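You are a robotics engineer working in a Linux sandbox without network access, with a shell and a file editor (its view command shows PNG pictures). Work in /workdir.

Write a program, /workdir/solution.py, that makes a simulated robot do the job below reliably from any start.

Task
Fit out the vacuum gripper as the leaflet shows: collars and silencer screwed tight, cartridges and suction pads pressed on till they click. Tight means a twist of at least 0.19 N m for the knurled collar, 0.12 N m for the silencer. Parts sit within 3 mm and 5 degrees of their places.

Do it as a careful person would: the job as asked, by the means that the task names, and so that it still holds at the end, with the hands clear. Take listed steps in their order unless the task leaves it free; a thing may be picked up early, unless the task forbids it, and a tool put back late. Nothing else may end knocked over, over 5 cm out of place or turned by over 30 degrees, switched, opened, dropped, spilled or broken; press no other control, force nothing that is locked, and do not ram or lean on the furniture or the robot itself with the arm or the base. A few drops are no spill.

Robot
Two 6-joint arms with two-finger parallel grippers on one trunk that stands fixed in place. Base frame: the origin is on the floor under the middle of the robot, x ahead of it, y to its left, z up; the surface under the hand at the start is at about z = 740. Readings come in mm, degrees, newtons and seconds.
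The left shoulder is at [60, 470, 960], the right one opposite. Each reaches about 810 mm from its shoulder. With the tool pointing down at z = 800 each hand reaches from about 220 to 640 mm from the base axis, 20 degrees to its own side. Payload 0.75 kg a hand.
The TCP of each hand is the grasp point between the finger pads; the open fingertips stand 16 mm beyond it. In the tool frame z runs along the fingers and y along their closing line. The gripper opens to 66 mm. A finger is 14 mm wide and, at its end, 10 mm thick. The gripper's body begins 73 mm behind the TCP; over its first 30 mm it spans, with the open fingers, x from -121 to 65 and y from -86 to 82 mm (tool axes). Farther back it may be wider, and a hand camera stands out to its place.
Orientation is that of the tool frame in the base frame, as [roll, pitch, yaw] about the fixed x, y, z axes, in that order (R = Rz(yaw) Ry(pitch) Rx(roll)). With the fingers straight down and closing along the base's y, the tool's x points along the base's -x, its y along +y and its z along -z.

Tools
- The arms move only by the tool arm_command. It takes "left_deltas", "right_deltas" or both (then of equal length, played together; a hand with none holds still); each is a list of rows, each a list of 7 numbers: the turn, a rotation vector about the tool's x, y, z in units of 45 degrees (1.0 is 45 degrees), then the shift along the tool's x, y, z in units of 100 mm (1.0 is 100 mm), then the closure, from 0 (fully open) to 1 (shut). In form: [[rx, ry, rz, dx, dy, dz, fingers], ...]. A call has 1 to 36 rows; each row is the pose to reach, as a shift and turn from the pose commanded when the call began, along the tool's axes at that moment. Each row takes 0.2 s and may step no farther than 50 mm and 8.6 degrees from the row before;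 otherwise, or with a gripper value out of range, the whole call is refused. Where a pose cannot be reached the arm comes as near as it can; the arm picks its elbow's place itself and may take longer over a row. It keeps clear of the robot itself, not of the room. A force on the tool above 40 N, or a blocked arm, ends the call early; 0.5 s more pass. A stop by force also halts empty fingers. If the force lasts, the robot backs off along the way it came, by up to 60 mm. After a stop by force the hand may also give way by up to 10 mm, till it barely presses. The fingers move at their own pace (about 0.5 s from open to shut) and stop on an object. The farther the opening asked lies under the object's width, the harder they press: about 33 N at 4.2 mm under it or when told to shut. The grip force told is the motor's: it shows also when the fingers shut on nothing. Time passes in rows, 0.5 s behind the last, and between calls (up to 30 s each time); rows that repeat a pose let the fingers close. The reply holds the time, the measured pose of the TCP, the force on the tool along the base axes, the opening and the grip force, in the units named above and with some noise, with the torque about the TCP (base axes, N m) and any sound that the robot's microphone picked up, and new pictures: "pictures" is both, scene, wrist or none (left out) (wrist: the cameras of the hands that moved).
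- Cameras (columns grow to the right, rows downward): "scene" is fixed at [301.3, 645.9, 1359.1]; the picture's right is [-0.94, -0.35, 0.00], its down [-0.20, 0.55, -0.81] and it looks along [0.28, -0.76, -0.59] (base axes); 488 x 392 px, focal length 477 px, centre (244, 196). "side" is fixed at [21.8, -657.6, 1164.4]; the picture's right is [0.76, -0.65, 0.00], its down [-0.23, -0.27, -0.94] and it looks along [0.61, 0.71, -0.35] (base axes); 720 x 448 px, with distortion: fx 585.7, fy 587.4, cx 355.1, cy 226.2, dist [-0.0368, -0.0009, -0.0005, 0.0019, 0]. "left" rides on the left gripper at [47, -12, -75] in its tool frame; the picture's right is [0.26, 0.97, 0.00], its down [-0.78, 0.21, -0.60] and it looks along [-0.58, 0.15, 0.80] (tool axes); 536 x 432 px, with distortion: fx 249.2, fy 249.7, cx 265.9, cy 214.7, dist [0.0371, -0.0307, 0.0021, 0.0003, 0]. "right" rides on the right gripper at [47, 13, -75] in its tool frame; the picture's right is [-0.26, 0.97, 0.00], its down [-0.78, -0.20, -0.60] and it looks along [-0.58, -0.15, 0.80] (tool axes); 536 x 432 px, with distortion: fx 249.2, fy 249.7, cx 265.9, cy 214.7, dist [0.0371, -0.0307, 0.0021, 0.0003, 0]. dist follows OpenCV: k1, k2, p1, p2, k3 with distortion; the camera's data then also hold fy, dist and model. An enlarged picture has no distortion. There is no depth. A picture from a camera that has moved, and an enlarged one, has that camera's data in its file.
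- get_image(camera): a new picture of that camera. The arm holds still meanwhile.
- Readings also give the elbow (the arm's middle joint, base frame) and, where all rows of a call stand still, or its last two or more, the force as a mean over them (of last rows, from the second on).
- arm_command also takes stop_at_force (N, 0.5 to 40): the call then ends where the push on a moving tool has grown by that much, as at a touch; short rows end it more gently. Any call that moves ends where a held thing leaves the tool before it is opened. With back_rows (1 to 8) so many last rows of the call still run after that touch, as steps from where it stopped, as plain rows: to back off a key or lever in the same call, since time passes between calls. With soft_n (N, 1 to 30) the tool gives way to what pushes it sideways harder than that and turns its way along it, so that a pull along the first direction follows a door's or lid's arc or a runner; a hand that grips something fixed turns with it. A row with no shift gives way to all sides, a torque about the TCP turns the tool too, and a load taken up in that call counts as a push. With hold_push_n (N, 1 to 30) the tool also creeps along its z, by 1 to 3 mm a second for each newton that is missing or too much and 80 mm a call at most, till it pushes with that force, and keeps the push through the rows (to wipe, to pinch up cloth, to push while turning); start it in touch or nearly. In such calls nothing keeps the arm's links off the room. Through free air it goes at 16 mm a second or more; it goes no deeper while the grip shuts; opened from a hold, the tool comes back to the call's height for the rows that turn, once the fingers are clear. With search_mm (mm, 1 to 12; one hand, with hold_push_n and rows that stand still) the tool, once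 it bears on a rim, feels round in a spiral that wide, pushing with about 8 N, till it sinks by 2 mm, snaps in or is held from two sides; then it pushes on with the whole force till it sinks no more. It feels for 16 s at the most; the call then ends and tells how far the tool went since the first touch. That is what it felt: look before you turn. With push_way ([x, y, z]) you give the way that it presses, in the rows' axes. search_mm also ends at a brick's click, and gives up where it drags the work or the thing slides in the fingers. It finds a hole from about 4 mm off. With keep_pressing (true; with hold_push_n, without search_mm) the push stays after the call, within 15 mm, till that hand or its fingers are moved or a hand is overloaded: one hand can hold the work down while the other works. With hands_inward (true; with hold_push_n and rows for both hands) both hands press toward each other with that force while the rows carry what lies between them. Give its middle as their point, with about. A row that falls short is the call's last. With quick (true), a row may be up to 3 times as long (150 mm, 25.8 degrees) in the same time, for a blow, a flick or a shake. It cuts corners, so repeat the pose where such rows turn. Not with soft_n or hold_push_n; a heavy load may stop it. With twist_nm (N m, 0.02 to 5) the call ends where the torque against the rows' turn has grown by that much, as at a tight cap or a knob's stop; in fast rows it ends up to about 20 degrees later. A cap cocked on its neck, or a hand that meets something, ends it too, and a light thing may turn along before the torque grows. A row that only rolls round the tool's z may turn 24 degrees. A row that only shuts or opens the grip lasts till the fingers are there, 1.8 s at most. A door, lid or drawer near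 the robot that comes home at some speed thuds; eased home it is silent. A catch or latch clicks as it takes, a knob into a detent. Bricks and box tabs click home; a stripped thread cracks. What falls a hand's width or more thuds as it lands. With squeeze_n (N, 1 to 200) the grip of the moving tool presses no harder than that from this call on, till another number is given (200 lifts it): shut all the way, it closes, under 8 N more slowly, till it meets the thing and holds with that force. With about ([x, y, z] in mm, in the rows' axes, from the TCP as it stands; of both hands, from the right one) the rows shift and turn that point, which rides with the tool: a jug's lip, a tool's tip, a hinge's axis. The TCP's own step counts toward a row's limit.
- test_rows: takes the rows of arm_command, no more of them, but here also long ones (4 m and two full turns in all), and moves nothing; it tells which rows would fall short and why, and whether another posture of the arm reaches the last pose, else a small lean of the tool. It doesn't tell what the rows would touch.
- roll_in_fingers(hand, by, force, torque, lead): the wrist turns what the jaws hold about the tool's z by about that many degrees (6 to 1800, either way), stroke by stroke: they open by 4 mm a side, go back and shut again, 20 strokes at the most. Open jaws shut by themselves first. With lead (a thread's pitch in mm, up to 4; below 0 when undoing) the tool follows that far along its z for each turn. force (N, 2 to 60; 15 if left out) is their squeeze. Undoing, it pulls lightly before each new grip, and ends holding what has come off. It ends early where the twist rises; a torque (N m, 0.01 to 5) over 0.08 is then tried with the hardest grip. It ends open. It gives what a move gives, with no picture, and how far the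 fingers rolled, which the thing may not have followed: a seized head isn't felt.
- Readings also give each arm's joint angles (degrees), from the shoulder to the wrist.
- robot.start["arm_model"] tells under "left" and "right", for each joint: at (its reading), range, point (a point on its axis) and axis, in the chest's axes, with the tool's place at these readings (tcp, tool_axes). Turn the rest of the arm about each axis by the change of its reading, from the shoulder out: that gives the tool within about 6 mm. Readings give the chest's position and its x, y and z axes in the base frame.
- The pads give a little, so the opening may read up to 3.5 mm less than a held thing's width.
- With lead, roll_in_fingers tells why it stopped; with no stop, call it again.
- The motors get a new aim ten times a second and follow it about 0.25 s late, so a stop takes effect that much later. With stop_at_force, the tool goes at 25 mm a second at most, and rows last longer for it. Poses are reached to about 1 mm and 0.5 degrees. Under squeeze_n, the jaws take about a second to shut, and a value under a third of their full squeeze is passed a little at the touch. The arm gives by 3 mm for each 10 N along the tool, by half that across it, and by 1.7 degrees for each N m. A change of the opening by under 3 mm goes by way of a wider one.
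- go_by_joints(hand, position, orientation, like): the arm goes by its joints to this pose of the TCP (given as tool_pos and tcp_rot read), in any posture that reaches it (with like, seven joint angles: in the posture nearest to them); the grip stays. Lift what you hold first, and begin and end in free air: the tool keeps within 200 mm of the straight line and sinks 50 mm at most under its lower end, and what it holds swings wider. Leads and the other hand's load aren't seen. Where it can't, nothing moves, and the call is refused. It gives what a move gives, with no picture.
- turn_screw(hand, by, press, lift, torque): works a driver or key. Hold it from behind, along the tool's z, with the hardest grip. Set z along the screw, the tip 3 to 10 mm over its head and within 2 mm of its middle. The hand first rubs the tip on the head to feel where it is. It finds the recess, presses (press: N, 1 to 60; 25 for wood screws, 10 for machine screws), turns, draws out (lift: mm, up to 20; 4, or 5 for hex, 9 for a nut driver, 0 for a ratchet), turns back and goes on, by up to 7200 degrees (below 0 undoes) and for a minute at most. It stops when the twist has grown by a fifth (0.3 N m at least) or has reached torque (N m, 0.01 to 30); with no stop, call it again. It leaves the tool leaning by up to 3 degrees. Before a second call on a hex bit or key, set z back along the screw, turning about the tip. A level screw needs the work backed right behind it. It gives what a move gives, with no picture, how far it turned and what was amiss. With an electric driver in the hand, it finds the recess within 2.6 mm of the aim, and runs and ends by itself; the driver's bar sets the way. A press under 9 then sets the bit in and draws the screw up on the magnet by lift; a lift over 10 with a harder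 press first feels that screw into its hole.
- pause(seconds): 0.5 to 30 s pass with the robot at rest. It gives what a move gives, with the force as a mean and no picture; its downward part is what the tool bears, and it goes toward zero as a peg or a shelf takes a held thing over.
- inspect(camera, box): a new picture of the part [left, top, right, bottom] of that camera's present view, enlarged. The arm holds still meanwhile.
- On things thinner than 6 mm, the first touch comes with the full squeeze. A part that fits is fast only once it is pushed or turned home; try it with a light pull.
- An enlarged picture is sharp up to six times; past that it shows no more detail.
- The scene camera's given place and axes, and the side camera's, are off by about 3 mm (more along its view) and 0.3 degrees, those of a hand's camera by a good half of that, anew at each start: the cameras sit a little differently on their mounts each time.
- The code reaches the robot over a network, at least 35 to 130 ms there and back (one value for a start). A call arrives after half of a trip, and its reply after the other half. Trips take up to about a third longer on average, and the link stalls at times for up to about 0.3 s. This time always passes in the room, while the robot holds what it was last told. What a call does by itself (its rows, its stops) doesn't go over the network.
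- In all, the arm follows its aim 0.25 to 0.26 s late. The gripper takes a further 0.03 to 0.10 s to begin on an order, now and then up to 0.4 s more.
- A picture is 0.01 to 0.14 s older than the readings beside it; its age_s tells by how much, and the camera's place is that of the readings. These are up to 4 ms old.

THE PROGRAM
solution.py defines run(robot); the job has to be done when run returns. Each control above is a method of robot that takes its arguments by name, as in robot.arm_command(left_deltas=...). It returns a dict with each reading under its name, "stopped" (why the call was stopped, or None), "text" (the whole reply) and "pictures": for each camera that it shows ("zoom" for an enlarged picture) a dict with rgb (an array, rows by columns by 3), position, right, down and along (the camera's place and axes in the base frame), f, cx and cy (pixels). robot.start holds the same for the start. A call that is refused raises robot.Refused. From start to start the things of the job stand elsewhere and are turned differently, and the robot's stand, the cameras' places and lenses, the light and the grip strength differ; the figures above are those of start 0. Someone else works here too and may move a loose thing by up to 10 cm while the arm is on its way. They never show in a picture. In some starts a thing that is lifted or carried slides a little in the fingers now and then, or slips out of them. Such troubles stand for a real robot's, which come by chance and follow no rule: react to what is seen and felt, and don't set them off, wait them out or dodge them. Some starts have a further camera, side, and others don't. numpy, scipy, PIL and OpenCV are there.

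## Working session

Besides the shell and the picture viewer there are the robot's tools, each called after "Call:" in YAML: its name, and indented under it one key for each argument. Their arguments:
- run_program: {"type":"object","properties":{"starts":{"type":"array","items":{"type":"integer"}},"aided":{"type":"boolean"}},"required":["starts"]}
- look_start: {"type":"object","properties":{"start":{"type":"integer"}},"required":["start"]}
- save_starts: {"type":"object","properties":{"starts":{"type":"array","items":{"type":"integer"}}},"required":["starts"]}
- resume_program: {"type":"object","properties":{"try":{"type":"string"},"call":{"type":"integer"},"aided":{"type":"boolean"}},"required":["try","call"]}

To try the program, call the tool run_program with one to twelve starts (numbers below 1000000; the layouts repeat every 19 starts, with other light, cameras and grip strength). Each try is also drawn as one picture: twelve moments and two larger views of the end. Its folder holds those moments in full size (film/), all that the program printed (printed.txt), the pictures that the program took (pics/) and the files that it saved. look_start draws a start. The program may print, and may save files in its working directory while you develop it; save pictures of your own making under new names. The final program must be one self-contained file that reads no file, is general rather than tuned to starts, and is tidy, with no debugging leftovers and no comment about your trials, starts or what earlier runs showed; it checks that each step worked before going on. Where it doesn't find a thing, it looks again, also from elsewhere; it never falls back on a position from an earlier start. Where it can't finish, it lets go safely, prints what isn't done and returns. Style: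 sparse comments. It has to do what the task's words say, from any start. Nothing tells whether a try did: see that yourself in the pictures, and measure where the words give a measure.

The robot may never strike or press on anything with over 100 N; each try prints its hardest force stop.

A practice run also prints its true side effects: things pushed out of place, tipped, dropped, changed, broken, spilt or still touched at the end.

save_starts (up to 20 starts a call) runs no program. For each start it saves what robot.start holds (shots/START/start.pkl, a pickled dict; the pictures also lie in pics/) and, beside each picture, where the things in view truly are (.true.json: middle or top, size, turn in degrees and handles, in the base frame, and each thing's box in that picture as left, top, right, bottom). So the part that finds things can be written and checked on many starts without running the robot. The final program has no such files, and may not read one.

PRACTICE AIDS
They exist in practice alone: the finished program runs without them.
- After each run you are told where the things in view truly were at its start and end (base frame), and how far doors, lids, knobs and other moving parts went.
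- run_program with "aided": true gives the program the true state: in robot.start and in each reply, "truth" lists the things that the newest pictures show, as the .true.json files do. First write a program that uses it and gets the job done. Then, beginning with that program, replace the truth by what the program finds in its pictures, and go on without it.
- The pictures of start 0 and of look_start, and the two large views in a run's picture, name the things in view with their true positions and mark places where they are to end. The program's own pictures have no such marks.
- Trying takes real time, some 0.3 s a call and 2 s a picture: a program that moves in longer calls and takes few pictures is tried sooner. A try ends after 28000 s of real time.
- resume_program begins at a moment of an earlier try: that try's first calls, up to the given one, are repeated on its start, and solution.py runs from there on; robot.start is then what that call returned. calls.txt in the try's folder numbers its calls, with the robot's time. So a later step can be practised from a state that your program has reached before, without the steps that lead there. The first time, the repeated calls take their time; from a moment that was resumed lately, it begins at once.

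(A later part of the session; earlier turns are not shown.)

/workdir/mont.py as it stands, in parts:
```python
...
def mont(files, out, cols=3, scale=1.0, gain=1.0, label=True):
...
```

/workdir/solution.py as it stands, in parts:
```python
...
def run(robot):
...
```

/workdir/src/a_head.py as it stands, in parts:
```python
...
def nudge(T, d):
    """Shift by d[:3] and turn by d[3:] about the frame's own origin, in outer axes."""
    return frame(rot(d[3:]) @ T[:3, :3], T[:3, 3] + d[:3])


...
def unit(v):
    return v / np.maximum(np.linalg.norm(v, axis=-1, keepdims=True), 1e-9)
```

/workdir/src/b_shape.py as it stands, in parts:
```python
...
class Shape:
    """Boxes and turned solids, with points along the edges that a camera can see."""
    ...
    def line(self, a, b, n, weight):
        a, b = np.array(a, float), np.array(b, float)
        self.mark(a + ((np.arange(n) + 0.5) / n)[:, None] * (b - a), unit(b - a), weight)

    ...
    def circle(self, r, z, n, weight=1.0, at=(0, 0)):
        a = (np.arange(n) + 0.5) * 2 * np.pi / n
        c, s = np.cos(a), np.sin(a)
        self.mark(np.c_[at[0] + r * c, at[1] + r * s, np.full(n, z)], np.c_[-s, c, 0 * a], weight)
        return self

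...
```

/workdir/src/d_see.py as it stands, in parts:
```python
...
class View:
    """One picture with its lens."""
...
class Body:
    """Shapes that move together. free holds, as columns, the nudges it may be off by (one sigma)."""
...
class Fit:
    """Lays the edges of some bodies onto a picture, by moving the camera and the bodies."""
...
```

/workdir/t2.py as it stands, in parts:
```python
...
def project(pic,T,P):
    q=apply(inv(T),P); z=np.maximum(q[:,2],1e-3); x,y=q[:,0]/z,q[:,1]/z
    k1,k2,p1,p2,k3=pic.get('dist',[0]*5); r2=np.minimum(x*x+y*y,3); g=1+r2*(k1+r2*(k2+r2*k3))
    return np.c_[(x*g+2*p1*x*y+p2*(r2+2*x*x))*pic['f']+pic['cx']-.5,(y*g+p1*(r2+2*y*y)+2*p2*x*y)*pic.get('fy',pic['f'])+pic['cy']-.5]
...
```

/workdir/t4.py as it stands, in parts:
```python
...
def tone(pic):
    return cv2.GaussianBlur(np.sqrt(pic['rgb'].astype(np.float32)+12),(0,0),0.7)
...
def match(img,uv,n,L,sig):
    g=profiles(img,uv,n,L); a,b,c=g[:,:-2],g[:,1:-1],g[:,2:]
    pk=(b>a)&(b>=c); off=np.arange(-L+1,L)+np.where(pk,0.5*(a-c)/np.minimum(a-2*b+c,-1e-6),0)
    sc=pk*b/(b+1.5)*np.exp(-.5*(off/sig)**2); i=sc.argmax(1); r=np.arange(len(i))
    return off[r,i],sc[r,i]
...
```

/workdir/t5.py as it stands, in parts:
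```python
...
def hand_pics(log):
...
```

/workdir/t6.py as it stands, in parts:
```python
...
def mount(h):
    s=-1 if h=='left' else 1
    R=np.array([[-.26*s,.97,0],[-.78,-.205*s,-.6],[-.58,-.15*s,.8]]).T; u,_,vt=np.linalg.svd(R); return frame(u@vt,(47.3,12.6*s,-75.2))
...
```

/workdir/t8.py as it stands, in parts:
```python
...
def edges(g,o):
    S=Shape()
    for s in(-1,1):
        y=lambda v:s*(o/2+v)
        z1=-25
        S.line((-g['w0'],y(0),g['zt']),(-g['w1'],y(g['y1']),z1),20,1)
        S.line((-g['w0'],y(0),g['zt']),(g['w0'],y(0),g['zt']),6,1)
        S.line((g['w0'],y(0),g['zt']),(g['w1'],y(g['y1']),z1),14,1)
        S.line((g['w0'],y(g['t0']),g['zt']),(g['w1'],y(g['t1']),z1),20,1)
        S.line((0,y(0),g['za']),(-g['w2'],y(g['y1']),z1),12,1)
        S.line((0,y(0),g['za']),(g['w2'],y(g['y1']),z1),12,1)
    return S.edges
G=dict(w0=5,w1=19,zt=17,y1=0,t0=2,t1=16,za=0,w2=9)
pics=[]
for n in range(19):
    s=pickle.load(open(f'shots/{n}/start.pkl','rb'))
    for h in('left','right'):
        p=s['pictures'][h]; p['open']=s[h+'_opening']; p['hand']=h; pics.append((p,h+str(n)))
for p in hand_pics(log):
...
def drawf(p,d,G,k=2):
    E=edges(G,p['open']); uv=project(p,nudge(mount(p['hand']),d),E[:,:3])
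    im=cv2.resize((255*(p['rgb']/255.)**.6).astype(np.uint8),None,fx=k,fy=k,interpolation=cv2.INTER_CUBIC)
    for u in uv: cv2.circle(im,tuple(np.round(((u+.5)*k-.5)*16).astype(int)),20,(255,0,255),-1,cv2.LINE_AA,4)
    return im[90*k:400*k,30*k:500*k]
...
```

View /workdir/v/a.png

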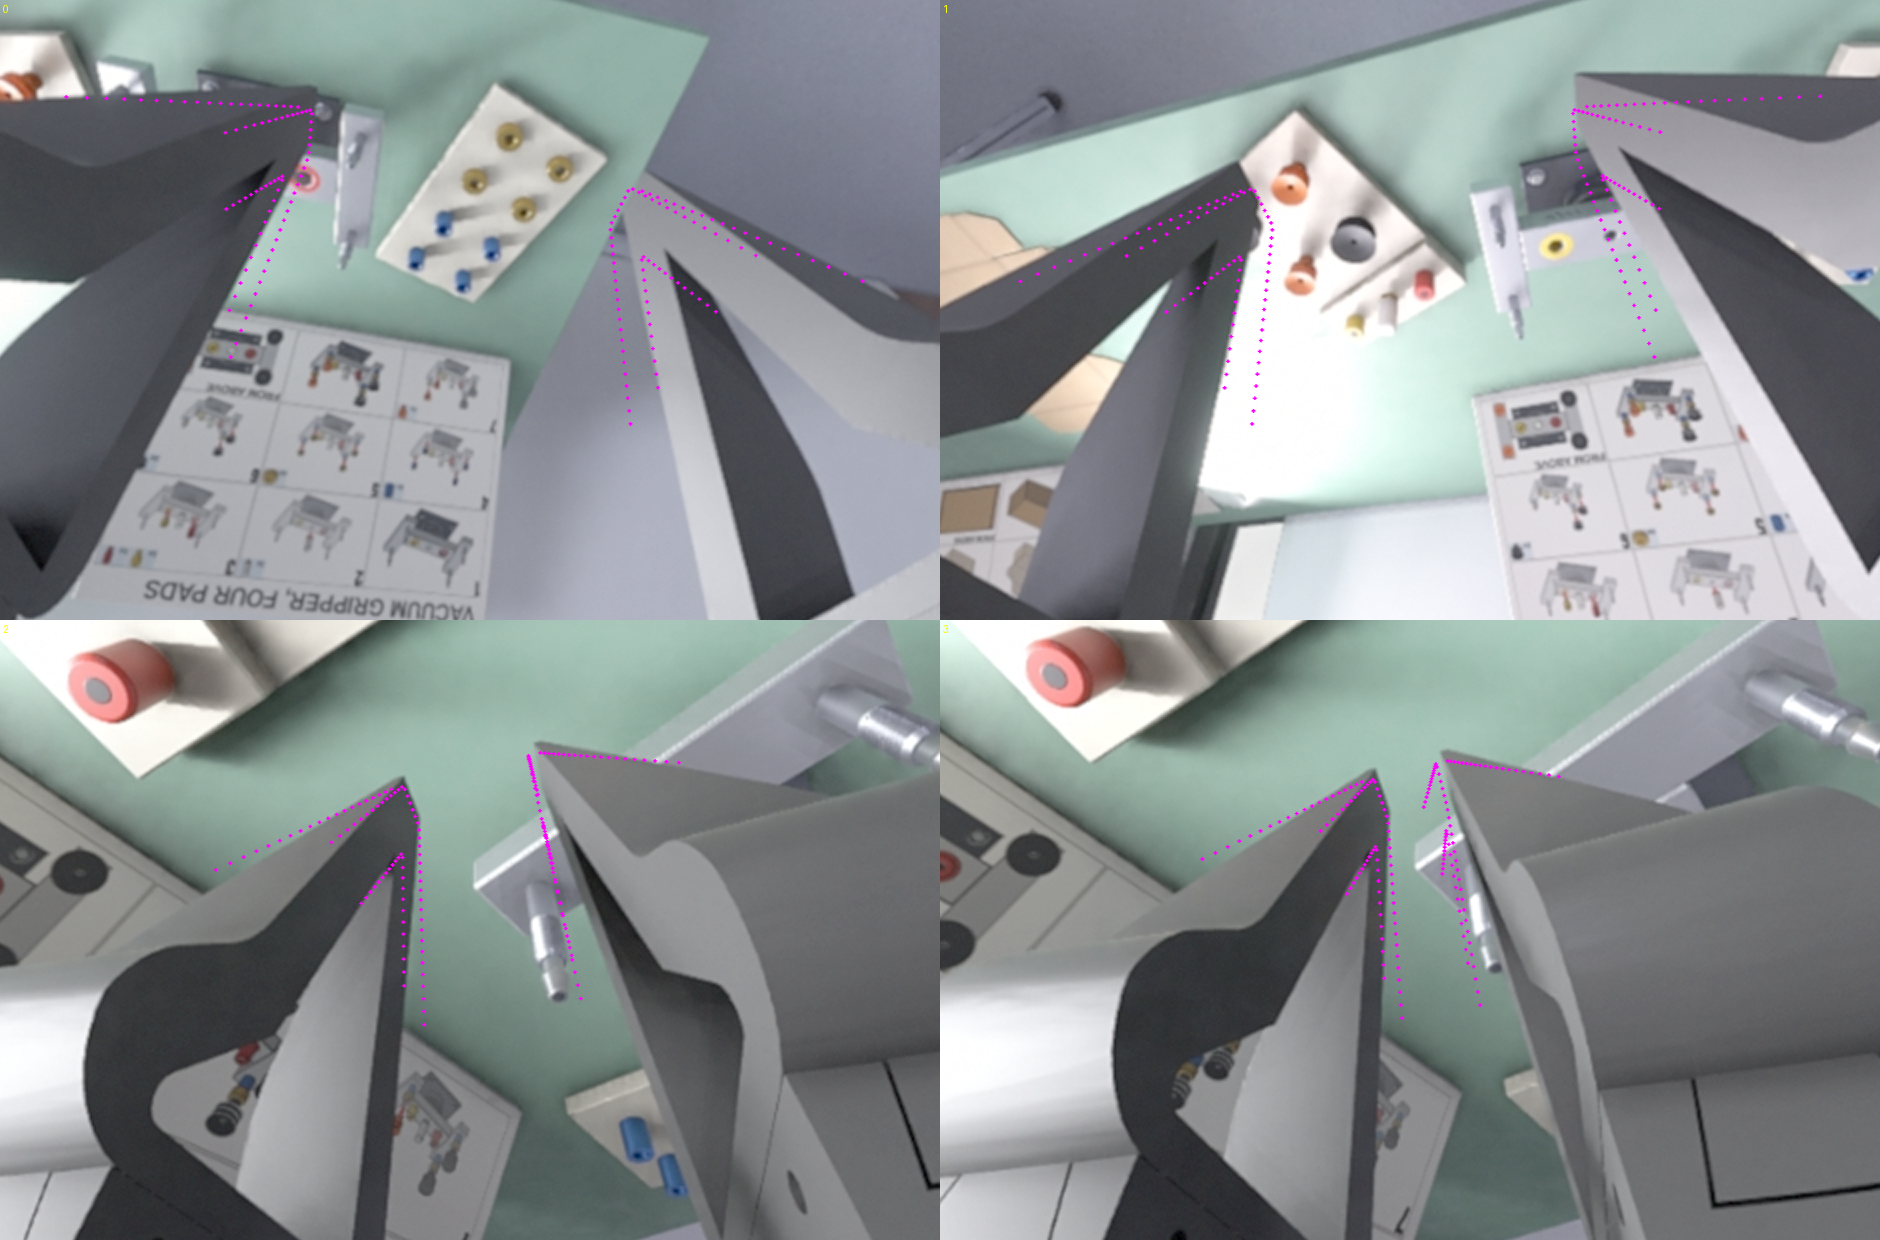

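```bash
cd /workdir && sed -i "s/y=lambda v:s\*(o\/2+v)/y=lambda v:s*(o\/2+g['y0']+v)/; s/^G=dict.*/G=dict(w0=6,w1=20,zt=19.5,y0=0,y1=3,t0=2,t1=19,za=4,w2=11)/" t8.py && cat > t9.py <<'EOF'
from t8 import *
free=list(G); ids=sorted({c for p,c in pics}); D={c:np.zeros(6) for c in ids}
sd=np.array([1,1,1,.15*DEG,.15*DEG,.15*DEG])
for L,sig in[(9,5),(8,4),(6,3),(5,2),(4,1.5),(4,1.5)]:
    nP=len(free)+6*len(ids); rows=[]
    for p,c in pics:
        if p['open']<20: continue
        T=nudge(mount(p['hand']),D[c]); E=edges(G,p['open']); uv=project(p,T,E[:,:3]); t=unit(project(p,T,E[:,:3]+.1*E[:,3:6])-uv); n=np.c_[t[:,1],-t[:,0]]
        off,q=match(p.setdefault('tone',tone(p)),uv,n,L,sig); J=np.zeros((len(E),nP))
        if p['open']<40: q=q*(E[:,1]<0)
        for j,k in enumerate(free): J[:,j]=((project(p,T,edges({**G,k:G[k]+.05},p['open'])[:,:3])-uv)*n).sum(1)/.05
        for j in range(6):
            d=np.zeros(6); d[j]=1e-4; J[:,len(free)+6*ids.index(c)+j]=((project(p,nudge(T,d),E[:,:3])-uv)*n).sum(1)/1e-4
        rows.append((J,off,q*.3))
    J,r,w0=[np.concatenate(x) for x in zip(*rows)]
    pr=np.r_[np.full(len(free),1/9),np.tile(1/sd**2,len(ids))]; x0=np.r_[np.zeros(len(free)),np.concatenate([D[c] for c in ids])]; x=np.zeros(nP)
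    for it in range(8):
        w=w0/(1+((r-J@x)/(sig/3))**2); H=J.T@(J*w[:,None])+np.diag(pr); x=np.linalg.solve(H,J.T@(w*r)-pr*x0)
    for j,k in enumerate(free): G[k]+=x[j]
    for i,c in enumerate(ids): D[c]=D[c]+x[len(free)+6*i:len(free)+6*i+6]
    print(np.median(abs(r-J@x)).round(2),{k:round(float(v),2) for k,v in G.items()})
print(np.sqrt(np.diag(np.linalg.inv(H)))[:len(free)+6])
for h in('left','right'):
    A=np.array([D[c] for c in ids if c.startswith(h)]); A[:,3:]/=DEG; print(h,A.mean(0),A.std(0))
mont([drawf(pics[i][0],D[pics[i][1]],G) for i in(4,17,len(pics)-4,len(pics)-3)],'v/a.png',2,1)
EOF
python3 t9.py
```

```text
[66.1, 66.1, 66.1, 66.1, 66.1, 66.1, 66.1, 66.0, 66.0, 66.0, 66.0, 66.0, 46.0, 26.0, 13.0, 0.0]
2.23 {'w0': 5.73, 'w1': 19.62, 'zt': 21.66, 'y0': 0.78, 'y1': 2.72, 't0': -0.19, 't1': 14.24, 'za': 1.93, 'w2': 10.35}
1.51 {'w0': 5.41, 'w1': 19.48, 'zt': 22.87, 'y0': 1.08, 'y1': 2.78, 't0': -0.53, 't1': 11.85, 'za': 0.13, 'w2': 9.85}
1.03 {'w0': 5.4, 'w1': 19.57, 'zt': 23.12, 'y0': 1.24, 'y1': 2.87, 't0': -1.24, 't1': 11.58, 'za': -0.84, 'w2': 9.57}
0.91 {'w0': 5.44, 'w1': 19.59, 'zt': 23.06, 'y0': 1.35, 'y1': 2.88, 't0': -1.58, 't1': 11.85, 'za': -1.22, 'w2': 9.41}
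0.88 {'w0': 5.46, 'w1': 19.61, 'zt': 22.99, 'y0': 1.44, 'y1': 2.84, 't0': -1.73, 't1': 11.96, 'za': -1.35, 'w2': 9.32}
0.88 {'w0': 5.47, 'w1': 19.61, 'zt': 22.93, 'y0': 1.48, 'y1': 2.83, 't0': -1.84, 't1': 11.94, 'za': -1.48, 'w2': 9.28}
[0.08 0.13 0.41 0.13 0.09 0.48 0.38 0.38 0.14 0.22 0.24 0.31 0.   0.   0.  ]
left [-0.16 -0.52 -0.11  0.01 -0.01  0.01] [0.72 0.84 0.55 0.02 0.03 0.03]
right [-0.28  0.79  0.12 -0.03 -0.   -0.01] [0.8  0.79 0.48 0.03 0.03 0.02]
```

View /workdir/v/a.png

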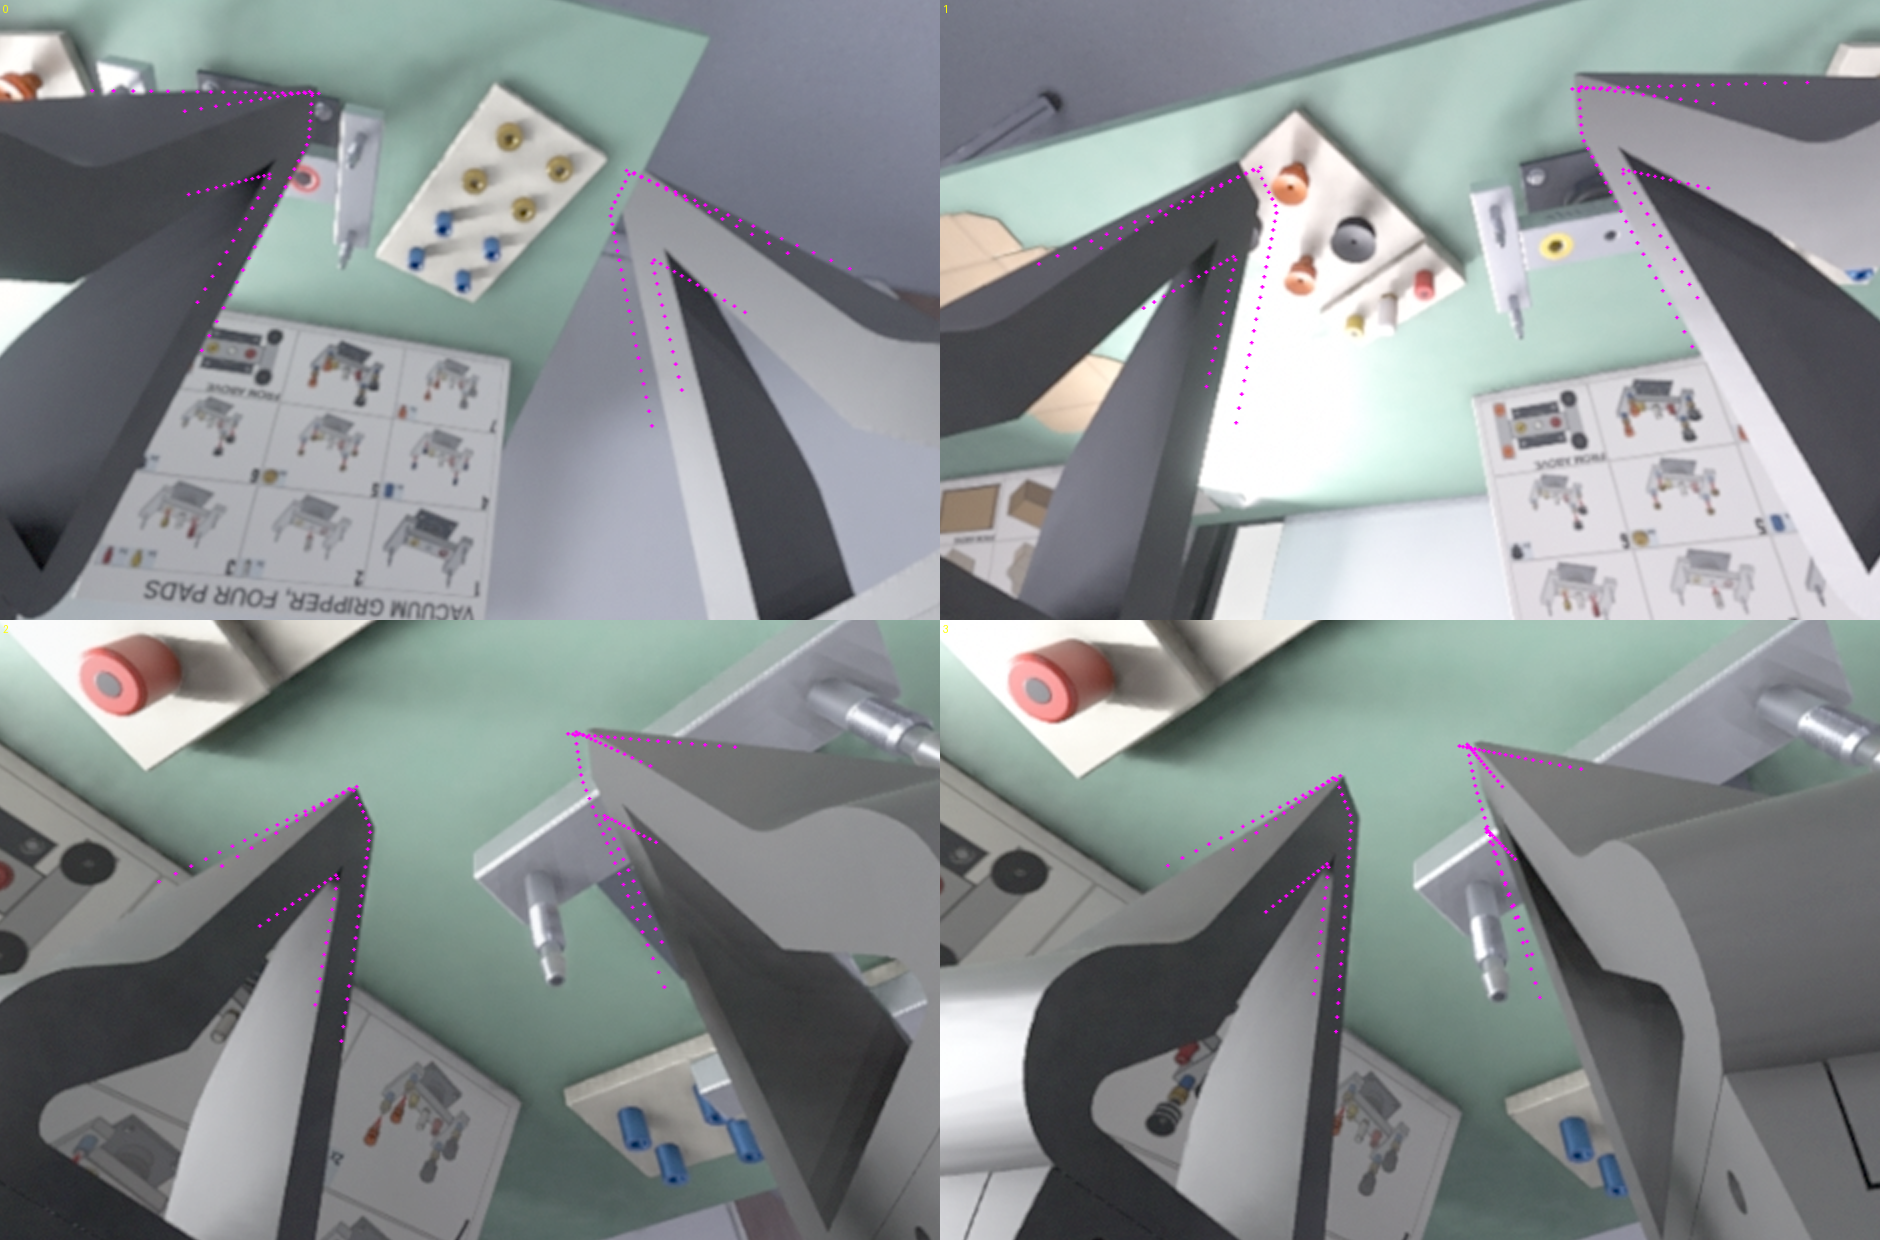

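```bash
cd /workdir && cat > t10.py <<'EOF'
from t8 import *
from scipy.optimize import least_squares
def px(u,v): return np.array([(u+60+.5)/2-.5,(v+180+.5)/2-.5])
P={round(p['open']):p for p,c in pics[-5:]}; P[66]=pics[17][0]; PL=pics[4][0]
obs={'near':[(P[46],-1,356,168),(P[46],1,590,109),(P[26],-1,401,157),(P[26],1,536,123),(P[13],-1,434,149),(P[13],1,503,131),(P[66],-1,300,163),(P[66],1,637,74),(PL,-1,315,87),(PL,1,647,174)],
'far':[(P[46],-1,374,206),(P[46],1,597,172),(P[26],-1,418,197),(P[13],-1,450,188),(P[66],-1,321,207),(P[66],1,638,134),(PL,-1,313,146),(PL,1,622,214)],
'apex':[(P[46],-1,340,252),(P[46],1,623,185),(P[66],-1,277,238),(P[66],1,678,147),(PL,-1,277,159),(PL,1,665,249)]}
for k,o in obs.items():
    f=lambda x:np.concatenate([project(p,mount(p['hand']),np.array([[x[0],s*(p['open']/2*x[3]+x[1]),x[2]]]))[0]-px(u,v) for p,s,u,v in o])
    r=least_squares(f,[0,0,10,1]); print(k,r.x,r.fun)
    r=least_squares(lambda x:f([*x,1]),[0,0,10]); print(k,r.x,r.fun)
EOF
python3 t10.py
```

```text
[66.1, 66.1, 66.1, 66.1, 66.1, 66.1, 66.1, 66.0, 66.0, 66.0, 66.0, 66.0, 46.0, 26.0, 13.0, 0.0]
near [ 5.95  0.62 22.4   1.07] [-2.73 -2.59 -2.7  -2.36 -1.81 -2.9  -2.05 -2.72 -2.73 -2.77 -2.19 -2.54  2.14  5.64  1.57  8.13 -5.65  1.8  -4.73  0.01]
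near [ 7.13  1.53 19.65] [-3.54 -2.42 -3.6  -2.17 -3.55 -2.5  -1.93 -2.79 -5.11 -2.22 -1.44 -2.76  2.21  5.58 -0.45  8.6  -3.65  2.27 -4.79 -0.04]
far [-2.94 -1.2  17.89  1.07] [-1.65  0.01 -6.09 -8.06 -0.42 -0.91 -0.97 -0.02  1.89  4.86  0.61  4.54 -4.2  -1.31 -2.5   1.25]
far [-2.04  0.03 16.23] [-2.32  0.15 -6.46 -8.   -2.22 -0.51 -3.53  0.56  2.3   4.75 -1.07  4.91 -2.55 -0.95 -2.89  1.14]
apex [ 2.67  3.35 -0.93  0.97] [-4.63 -6.97 -3.9  -5.7   2.15  5.62 -0.72  6.35 -4.78  0.51 -2.26  0.01]
apex [ 2.51  2.58 -0.66] [-4.05 -7.1  -4.33 -5.6   2.07  5.64 -0.33  6.26 -5.15  0.43 -2.2   0.03]
```

```bash
cd /workdir && sed -i "s/^G=dict.*/G=dict(w0=5,w1=18,zt=17.5,y0=0.3,y1=2.5,t0=1.5,t1=16,za=-1,w2=8)/" t8.py && python3 - <<'EOF'
s=open('/workdir/t9.py').read()
s=s.replace("sd=np.array([1,1,1,.15*DEG,.15*DEG,.15*DEG])","""sd=np.array([1.7,1.7,1.7,.17*DEG,.17*DEG,.17*DEG])
def init():
    for p,c in pics[:38]:
        S=Shape(); S.edges=edges(G,p['open']); M=mount(p['hand'])
        f=Fit(View(p),M,np.diag(sd*1.3),[Body(np.eye(4),[(S,np.eye(4))])]).run(4); D[c]=gap(f.eye,M); print('%.2f'%f.score,end=' ')
    print()
""").replace("for L,sig in[(9,5),(8,4),(6,3),(5,2),(4,1.5),(4,1.5)]:","for i,(L,sig) in enumerate([(9,5),(8,4),(6,3),(8,4),(6,3),(5,2),(6,3),(4,1.5),(4,1.5)]):\n    if i in(0,3,6): init()")
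open('/workdir/t9.py','w').write(s)
EOF
python3 t9.py
```

```text
[66.1, 66.1, 66.1, 66.1, 66.1, 66.1, 66.1, 66.0, 66.0, 66.0, 66.0, 66.0, 46.0, 26.0, 13.0, 0.0]
0.39 0.40 0.41 0.43 0.40 0.38 0.36 0.40 0.37 0.39 0.38 0.44 0.38 0.38 0.36 0.39 0.36 0.37 0.37 0.43 0.39 0.37 0.37 0.44 0.40 0.41 0.37 0.42 0.38 0.39 0.39 0.39 0.37 0.35 0.41 0.36 0.39 0.43 
0.89 {'w0': 5.1, 'w1': 18.96, 'zt': 22.2, 'y0': 1.96, 'y1': 2.71, 't0': 0.88, 't1': 8.06, 'za': 0.73, 'w2': 6.85}
0.63 {'w0': 5.48, 'w1': 19.04, 'zt': 23.71, 'y0': 2.33, 'y1': 2.6, 't0': -0.29, 't1': 8.99, 'za': 2.06, 'w2': 6.37}
0.58 {'w0': 5.62, 'w1': 19.26, 'zt': 23.8, 'y0': 2.41, 'y1': 2.74, 't0': -0.99, 't1': 8.44, 'za': 2.65, 'w2': 6.08}
0.54 0.65 0.60 0.66 0.56 0.61 0.56 0.68 0.62 0.67 0.65 0.69 0.63 0.54 0.61 0.63 0.62 0.64 0.61 0.60 0.61 0.67 0.55 0.64 0.63 0.61 0.60 0.65 0.62 0.61 0.66 0.65 0.55 0.63 0.62 0.60 0.55 0.69 
0.54 {'w0': 5.6, 'w1': 19.64, 'zt': 23.86, 'y0': 2.44, 'y1': 2.91, 't0': -1.04, 't1': 7.27, 'za': 3.01, 'w2': 5.92}
0.52 {'w0': 5.6, 'w1': 19.66, 'zt': 23.58, 'y0': 2.41, 'y1': 3.05, 't0': -0.8, 't1': 7.34, 'za': 3.24, 'w2': 5.76}
0.51 {'w0': 5.58, 'w1': 19.7, 'zt': 23.46, 'y0': 2.41, 'y1': 3.16, 't0': -0.39, 't1': 7.67, 'za': 3.56, 'w2': 5.69}
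0.54 0.66 0.60 0.67 0.57 0.62 0.55 0.70 0.62 0.68 0.64 0.69 0.64 0.53 0.61 0.64 0.63 0.61 0.63 0.60 0.61 0.69 0.55 0.66 0.65 0.61 0.60 0.66 0.63 0.61 0.67 0.66 0.56 0.65 0.63 0.62 0.56 0.70 
0.49 {'w0': 5.58, 'w1': 19.69, 'zt': 23.43, 'y0': 2.37, 'y1': 3.12, 't0': -0.6, 't1': 7.35, 'za': 3.43, 'w2': 5.68}
0.54 {'w0': 5.57, 'w1': 19.74, 'zt': 23.42, 'y0': 2.41, 'y1': 3.23, 't0': -0.06, 't1': 7.86, 'za': 3.87, 'w2': 5.67}
0.55 {'w0': 5.57, 'w1': 19.78, 'zt': 23.46, 'y0': 2.38, 'y1': 3.29, 't0': 0.13, 't1': 7.94, 'za': 4.15, 'w2': 5.68}
[0.08 0.2  0.6  0.19 0.09 0.29 0.25 0.59 0.12 0.29 0.26 0.36 0.   0.   0.  ]
left [-0.23  0.02 -0.24  0.05 -0.02 -0.05] [1.56 1.08 1.05 0.04 0.05 0.03]
right [-0.2   0.24  0.22 -0.06  0.    0.05] [1.34 1.   1.1  0.04 0.02 0.04]
```

View /workdir/v/a.png

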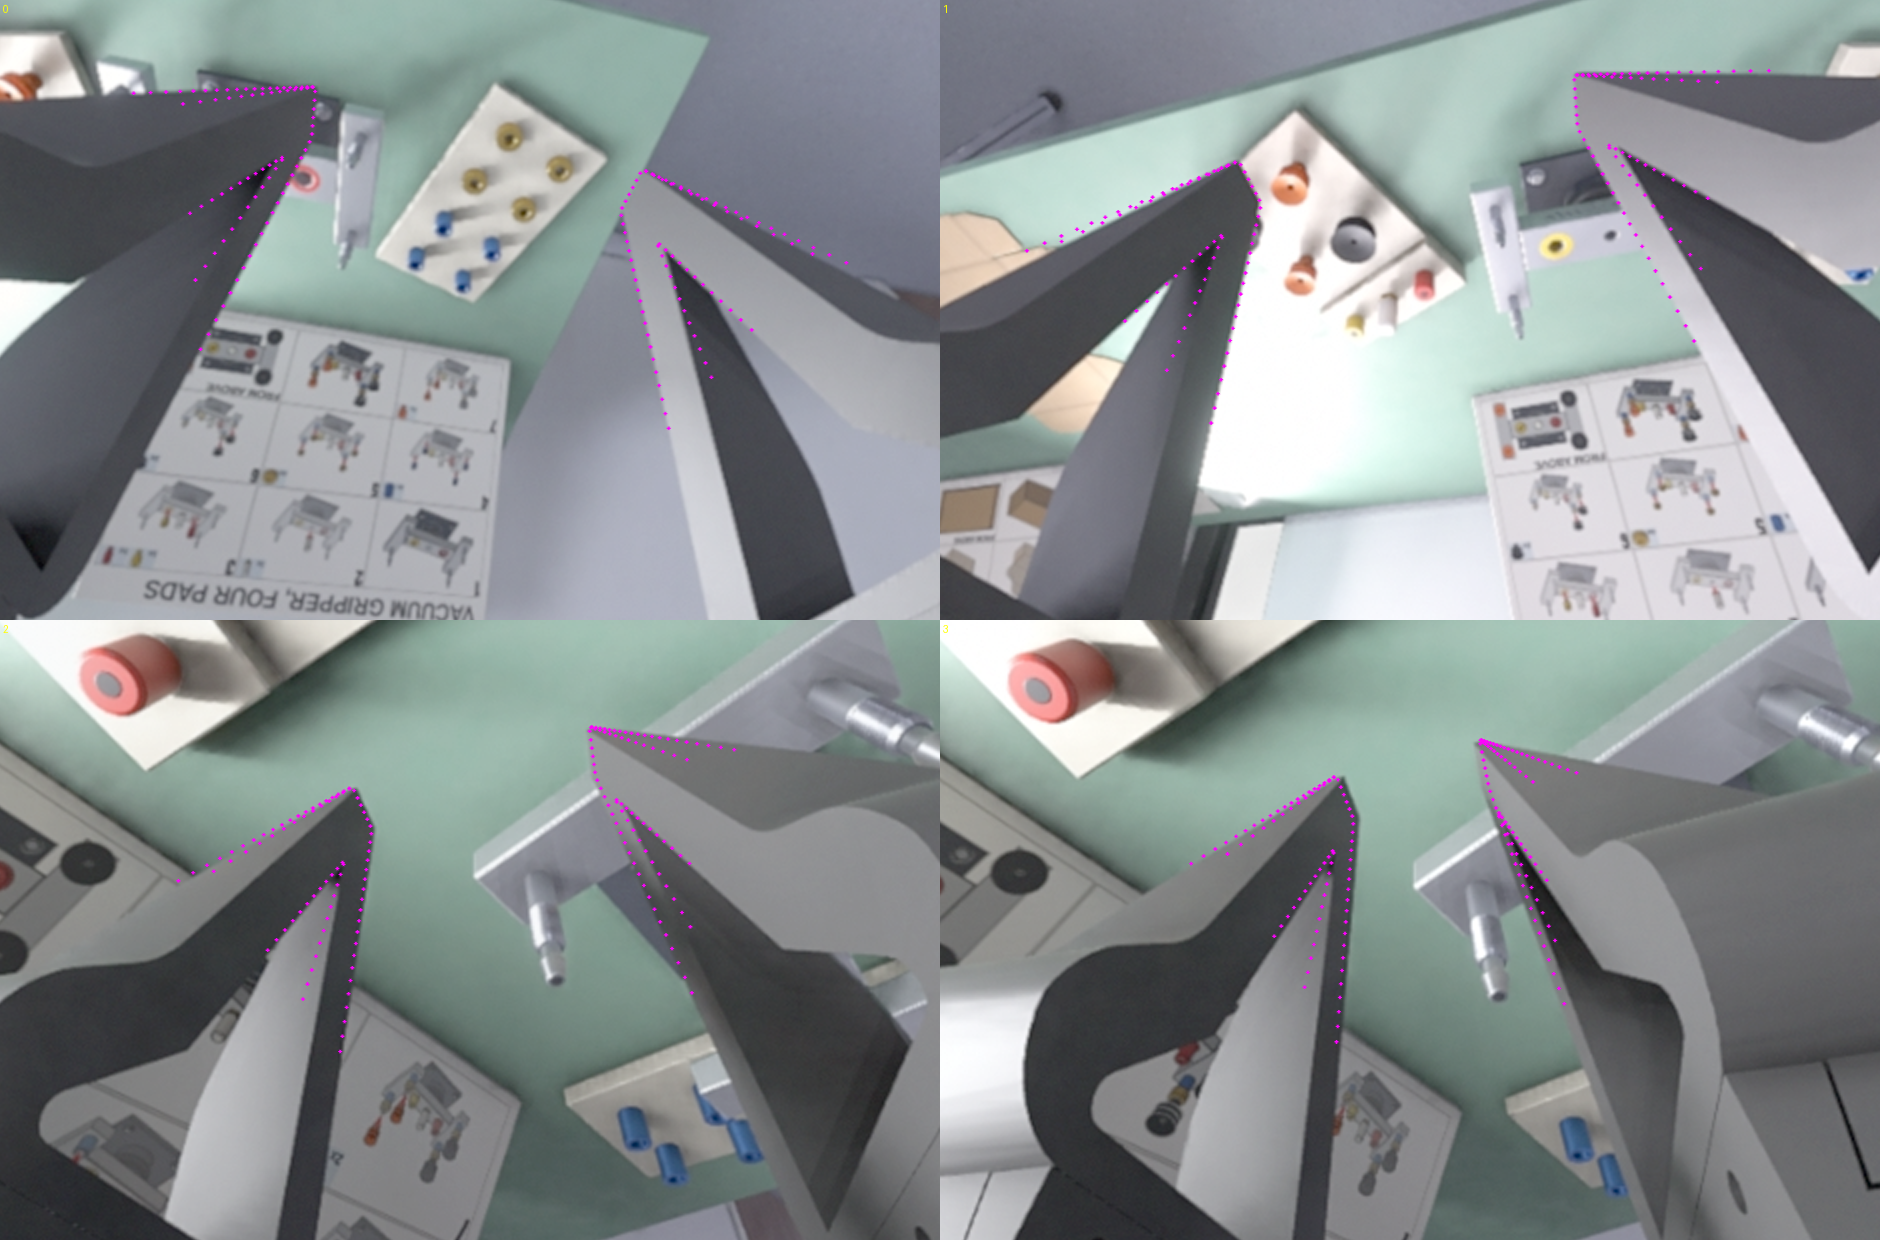

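```bash
cd /workdir && cat > t11.py <<'EOF'
from t6 import *
from scipy.optimize import least_squares
pics=[]
for n in range(19):
    s=pickle.load(open(f'shots/{n}/start.pkl','rb'))
    for h in('left','right'):
        p=s['pictures'][h]; p['open']=s[h+'_opening']; p['hand']=h; pics.append((p,h+str(n)))
for p in hand_pics(log)[-8:]:
    if not p['zoom']: pics.append((p,p['hand']+'0'))
# corners: near tip, far tip, apex ; line ends at z=-30
G=np.array([5.5,1.5,21, -5.5,1.5,21, 0,2,0,  -21,3.4, 21,3.4, 21,13, 10,3.4, -10,3.4],float)
def lines(G):
    n,f,a=G[0:3],G[3:6],G[6:9]; e=[np.r_[G[9+2*i:11+2*i],-30] for i in range(5)]
    return [(f,n,6),(f,e[0],22),(n,e[1],14),(n,e[2],20),(a,e[3],12),(a,e[4],12)]
def edges(G,o):
    S=Shape()
    for s in(-1,1):
        for a,b,n in lines(G): S.line((a+[0,o/2,0])*[1,s,1],(b+[0,o/2,0])*[1,s,1],n,1)
    return S.edges
def px(u,v): return np.array([(u+60+.5)/2-.5,(v+180+.5)/2-.5])
p=pics[4][0]; M=mount('left')
def res(x):
    G=x[:-3]; T=nudge(M,np.r_[x[-3:],0,0,0]); L=lines(G); out=[x[-3:]/2,[(G[2]-20)/1,G[1]-G[4],G[2]-G[5],G[0]+G[3]]]
    for s,c,ends in((-1,[(315,87),(313,146),(277,159)],[(210,325),(100,167),(100,94),(100,262),(45,570)]),(1,[(647,174),(622,214),(665,249)],[(708,600),(880,335),(880,290),(850,425),(757,600)])):
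        w=lambda a:(a+[0,33,0])*[1,s,1]
        for i in range(3): out.append(project(p,T,w(G[3*i:3*i+3])[None])[0]-px(*c[i]))
        for (a,b,n),e in zip(L[1:],ends):
            u=project(p,T,np.array([w(a),w(b)])); t=unit(u[1]-u[0]); d=px(*e)-u[0]; out.append([t[0]*d[1]-t[1]*d[0]])
    return np.concatenate(out)
r=least_squares(res,np.r_[G,0,0,0]); print(r.x,abs(r.fun).max()); G=r.x[:-3]
ids=sorted({c for p,c in pics}); D={c:np.zeros(6) for c in ids}; sd=np.array([1.7,1.7,1.7,.17*DEG,.17*DEG,.17*DEG]); nF=len(G)
def init():
    for p,c in pics[:38]:
        S=Shape(); S.edges=edges(G,p['open']); M=mount(p['hand'])
        f=Fit(View(p),M,np.diag(sd*1.3),[Body(np.eye(4),[(S,np.eye(4))])]).run(4); D[c]=gap(f.eye,M); print('%.2f'%f.score,end=' ')
    print()
for i,(L,sig) in enumerate([(6,3),(6,3),(6,3),(5,2),(5,2),(4,1.5),(4,1.5)]):
    if i in(0,2,4): init()
    nP=nF+6*len(ids); rows=[]
    for p,c in pics:
        if p['open']<20: continue
        T=nudge(mount(p['hand']),D[c]); E=edges(G,p['open']); uv=project(p,T,E[:,:3]); t=unit(project(p,T,E[:,:3]+.1*E[:,3:6])-uv); n=np.c_[t[:,1],-t[:,0]]
        off,q=match(p.setdefault('tone',tone(p)),uv,n,L,sig); J=np.zeros((len(E),nP))
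        if p['open']<40: q=q*(E[:,1]<0)
        for j in range(nF): J[:,j]=((project(p,T,edges(G+.05*np.eye(nF)[j],p['open'])[:,:3])-uv)*n).sum(1)/.05
        for j in range(6):
            d=np.zeros(6); d[j]=1e-4; J[:,nF+6*ids.index(c)+j]=((project(p,nudge(T,d),E[:,:3])-uv)*n).sum(1)/1e-4
        rows.append((J,off,q))
    J,r,w0=[np.concatenate(x) for x in zip(*rows)]
    pr=np.r_[np.full(nF,1/9),np.tile(1/sd**2,len(ids))]; x0=np.r_[np.zeros(nF),np.concatenate([D[c] for c in ids])]; x=np.zeros(nP)
    for it in range(8):
        w=w0/(1+((r-J@x)/(sig/3))**2); H=J.T@(J*w[:,None])+np.diag(pr); x=np.linalg.solve(H,J.T@(w*r)-pr*x0)
    G=G+x[:nF]
    for i,c in enumerate(ids): D[c]=D[c]+x[nF+6*i:nF+6*i+6]
    print(np.median(abs(r-J@x)).round(2),G)
print(np.sqrt(np.diag(np.linalg.inv(H)))[:nF+6])
for h in('left','right'):
    A=np.array([D[c] for c in ids if c.startswith(h)]); A[:,3:]/=DEG; print(h,A.mean(0),A.std(0))
def drawf(p,d,G,k=2):
    E=edges(G,p['open']); uv=project(p,nudge(mount(p['hand']),d),E[:,:3])
    im=cv2.resize((255*(p['rgb']/255.)**.6).astype(np.uint8),None,fx=k,fy=k,interpolation=cv2.INTER_CUBIC)
    for u in uv: cv2.circle(im,tuple(np.round(((u+.5)*k-.5)*16).astype(int)),20,(255,0,255),-1,cv2.LINE_AA,4)
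    return im[90*k:330*k,30*k:500*k]
mont([drawf(pics[i][0],D[pics[i][1]],G) for i in(4,17,len(pics)-4,len(pics)-3)],'v/a.png',2,.9)
print(D['left0'],D['right0'])
EOF
python3 t11.py
```

```text
[  6.02   2.15  20.09  -5.83   1.71  20.24  -0.41   3.49   1.69 -25.48   8.59  15.93   7.31  13.78  39.09   4.11   9.26 -11.21   6.22  -1.58  -1.7   -0.63] 1.140318771890719
0.62 0.59 0.56 0.61 0.57 0.55 0.53 0.62 0.62 0.61 0.64 0.56 0.64 0.51 0.57 0.55 0.64 0.60 0.65 0.49 0.63 0.61 0.59 0.56 0.57 0.53 0.55 0.59 0.61 0.51 0.63 0.64 0.59 0.54 0.68 0.62 0.58 0.61 
0.23 [  8.21   0.05  17.28  -1.87  -0.05  16.28   1.57   2.06  -0.6  -18.28   4.37  16.65   6.04  15.29  31.52   7.79   4.53  -8.63   4.84]
0.19 [  8.39   0.14  17.33  -1.53  -0.13  16.34   1.83   1.98  -0.84 -18.05   4.44  16.96   5.64  17.59  22.62   7.8    4.71  -8.17   4.68]
0.71 0.83 0.74 0.84 0.72 0.77 0.70 0.81 0.77 0.85 0.78 0.78 0.82 0.73 0.73 0.80 0.77 0.82 0.81 0.75 0.77 0.81 0.73 0.79 0.79 0.77 0.70 0.82 0.78 0.76 0.78 0.83 0.75 0.73 0.81 0.78 0.71 0.80 
0.17 [  8.35   0.24  17.57  -1.46  -0.14  16.31   1.91   1.95  -0.95 -17.85   4.36  17.07   5.44  17.76  22.14   7.9    4.62  -8.03   4.62]
0.17 [  8.32   0.26  17.64  -1.47  -0.13  16.29   1.91   1.95  -0.96 -17.89   4.39  17.07   5.45  17.75  22.19   7.9    4.63  -8.01   4.62]
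0.72 0.83 0.73 0.84 0.72 0.77 0.71 0.81 0.77 0.85 0.78 0.78 0.82 0.73 0.73 0.80 0.77 0.82 0.81 0.75 0.77 0.81 0.73 0.79 0.79 0.77 0.70 0.82 0.78 0.76 0.79 0.83 0.75 0.73 0.81 0.78 0.71 0.80 
0.17 [  8.31   0.27  17.67  -1.49  -0.13  16.31   1.9    1.96  -0.95 -17.91   4.4   17.06   5.46  17.74  22.22   7.89   4.64  -8.02   4.63]
0.16 [  8.3    0.27  17.7   -1.5   -0.12  16.31   1.88   1.97  -0.95 -17.96   4.43  17.05   5.48  17.7   22.35   7.86   4.68  -8.03   4.64]
0.16 [  8.28   0.28  17.72  -1.51  -0.12  16.32   1.87   1.97  -0.94 -17.98   4.44  17.04   5.49  17.7   22.37   7.86   4.69  -8.04   4.64]
[0.32 0.15 0.5  0.33 0.12 0.45 0.32 0.13 0.4  0.4  0.15 0.29 0.21 0.32 0.59 0.31 0.18 0.4  0.18 0.31 0.26 0.39 0.   0.   0.  ]
left [-0.05  0.53 -0.09  0.01 -0.01 -0.06] [1.75 1.03 1.66 0.04 0.03 0.06]
right [ 0.05 -0.31  0.09 -0.02  0.01  0.05] [1.42 1.05 1.67 0.04 0.05 0.05]
[-0.87  0.46  0.08 -0.   -0.   -0.  ] [ 0.11 -1.31  1.66 -0.    0.    0.  ]
```

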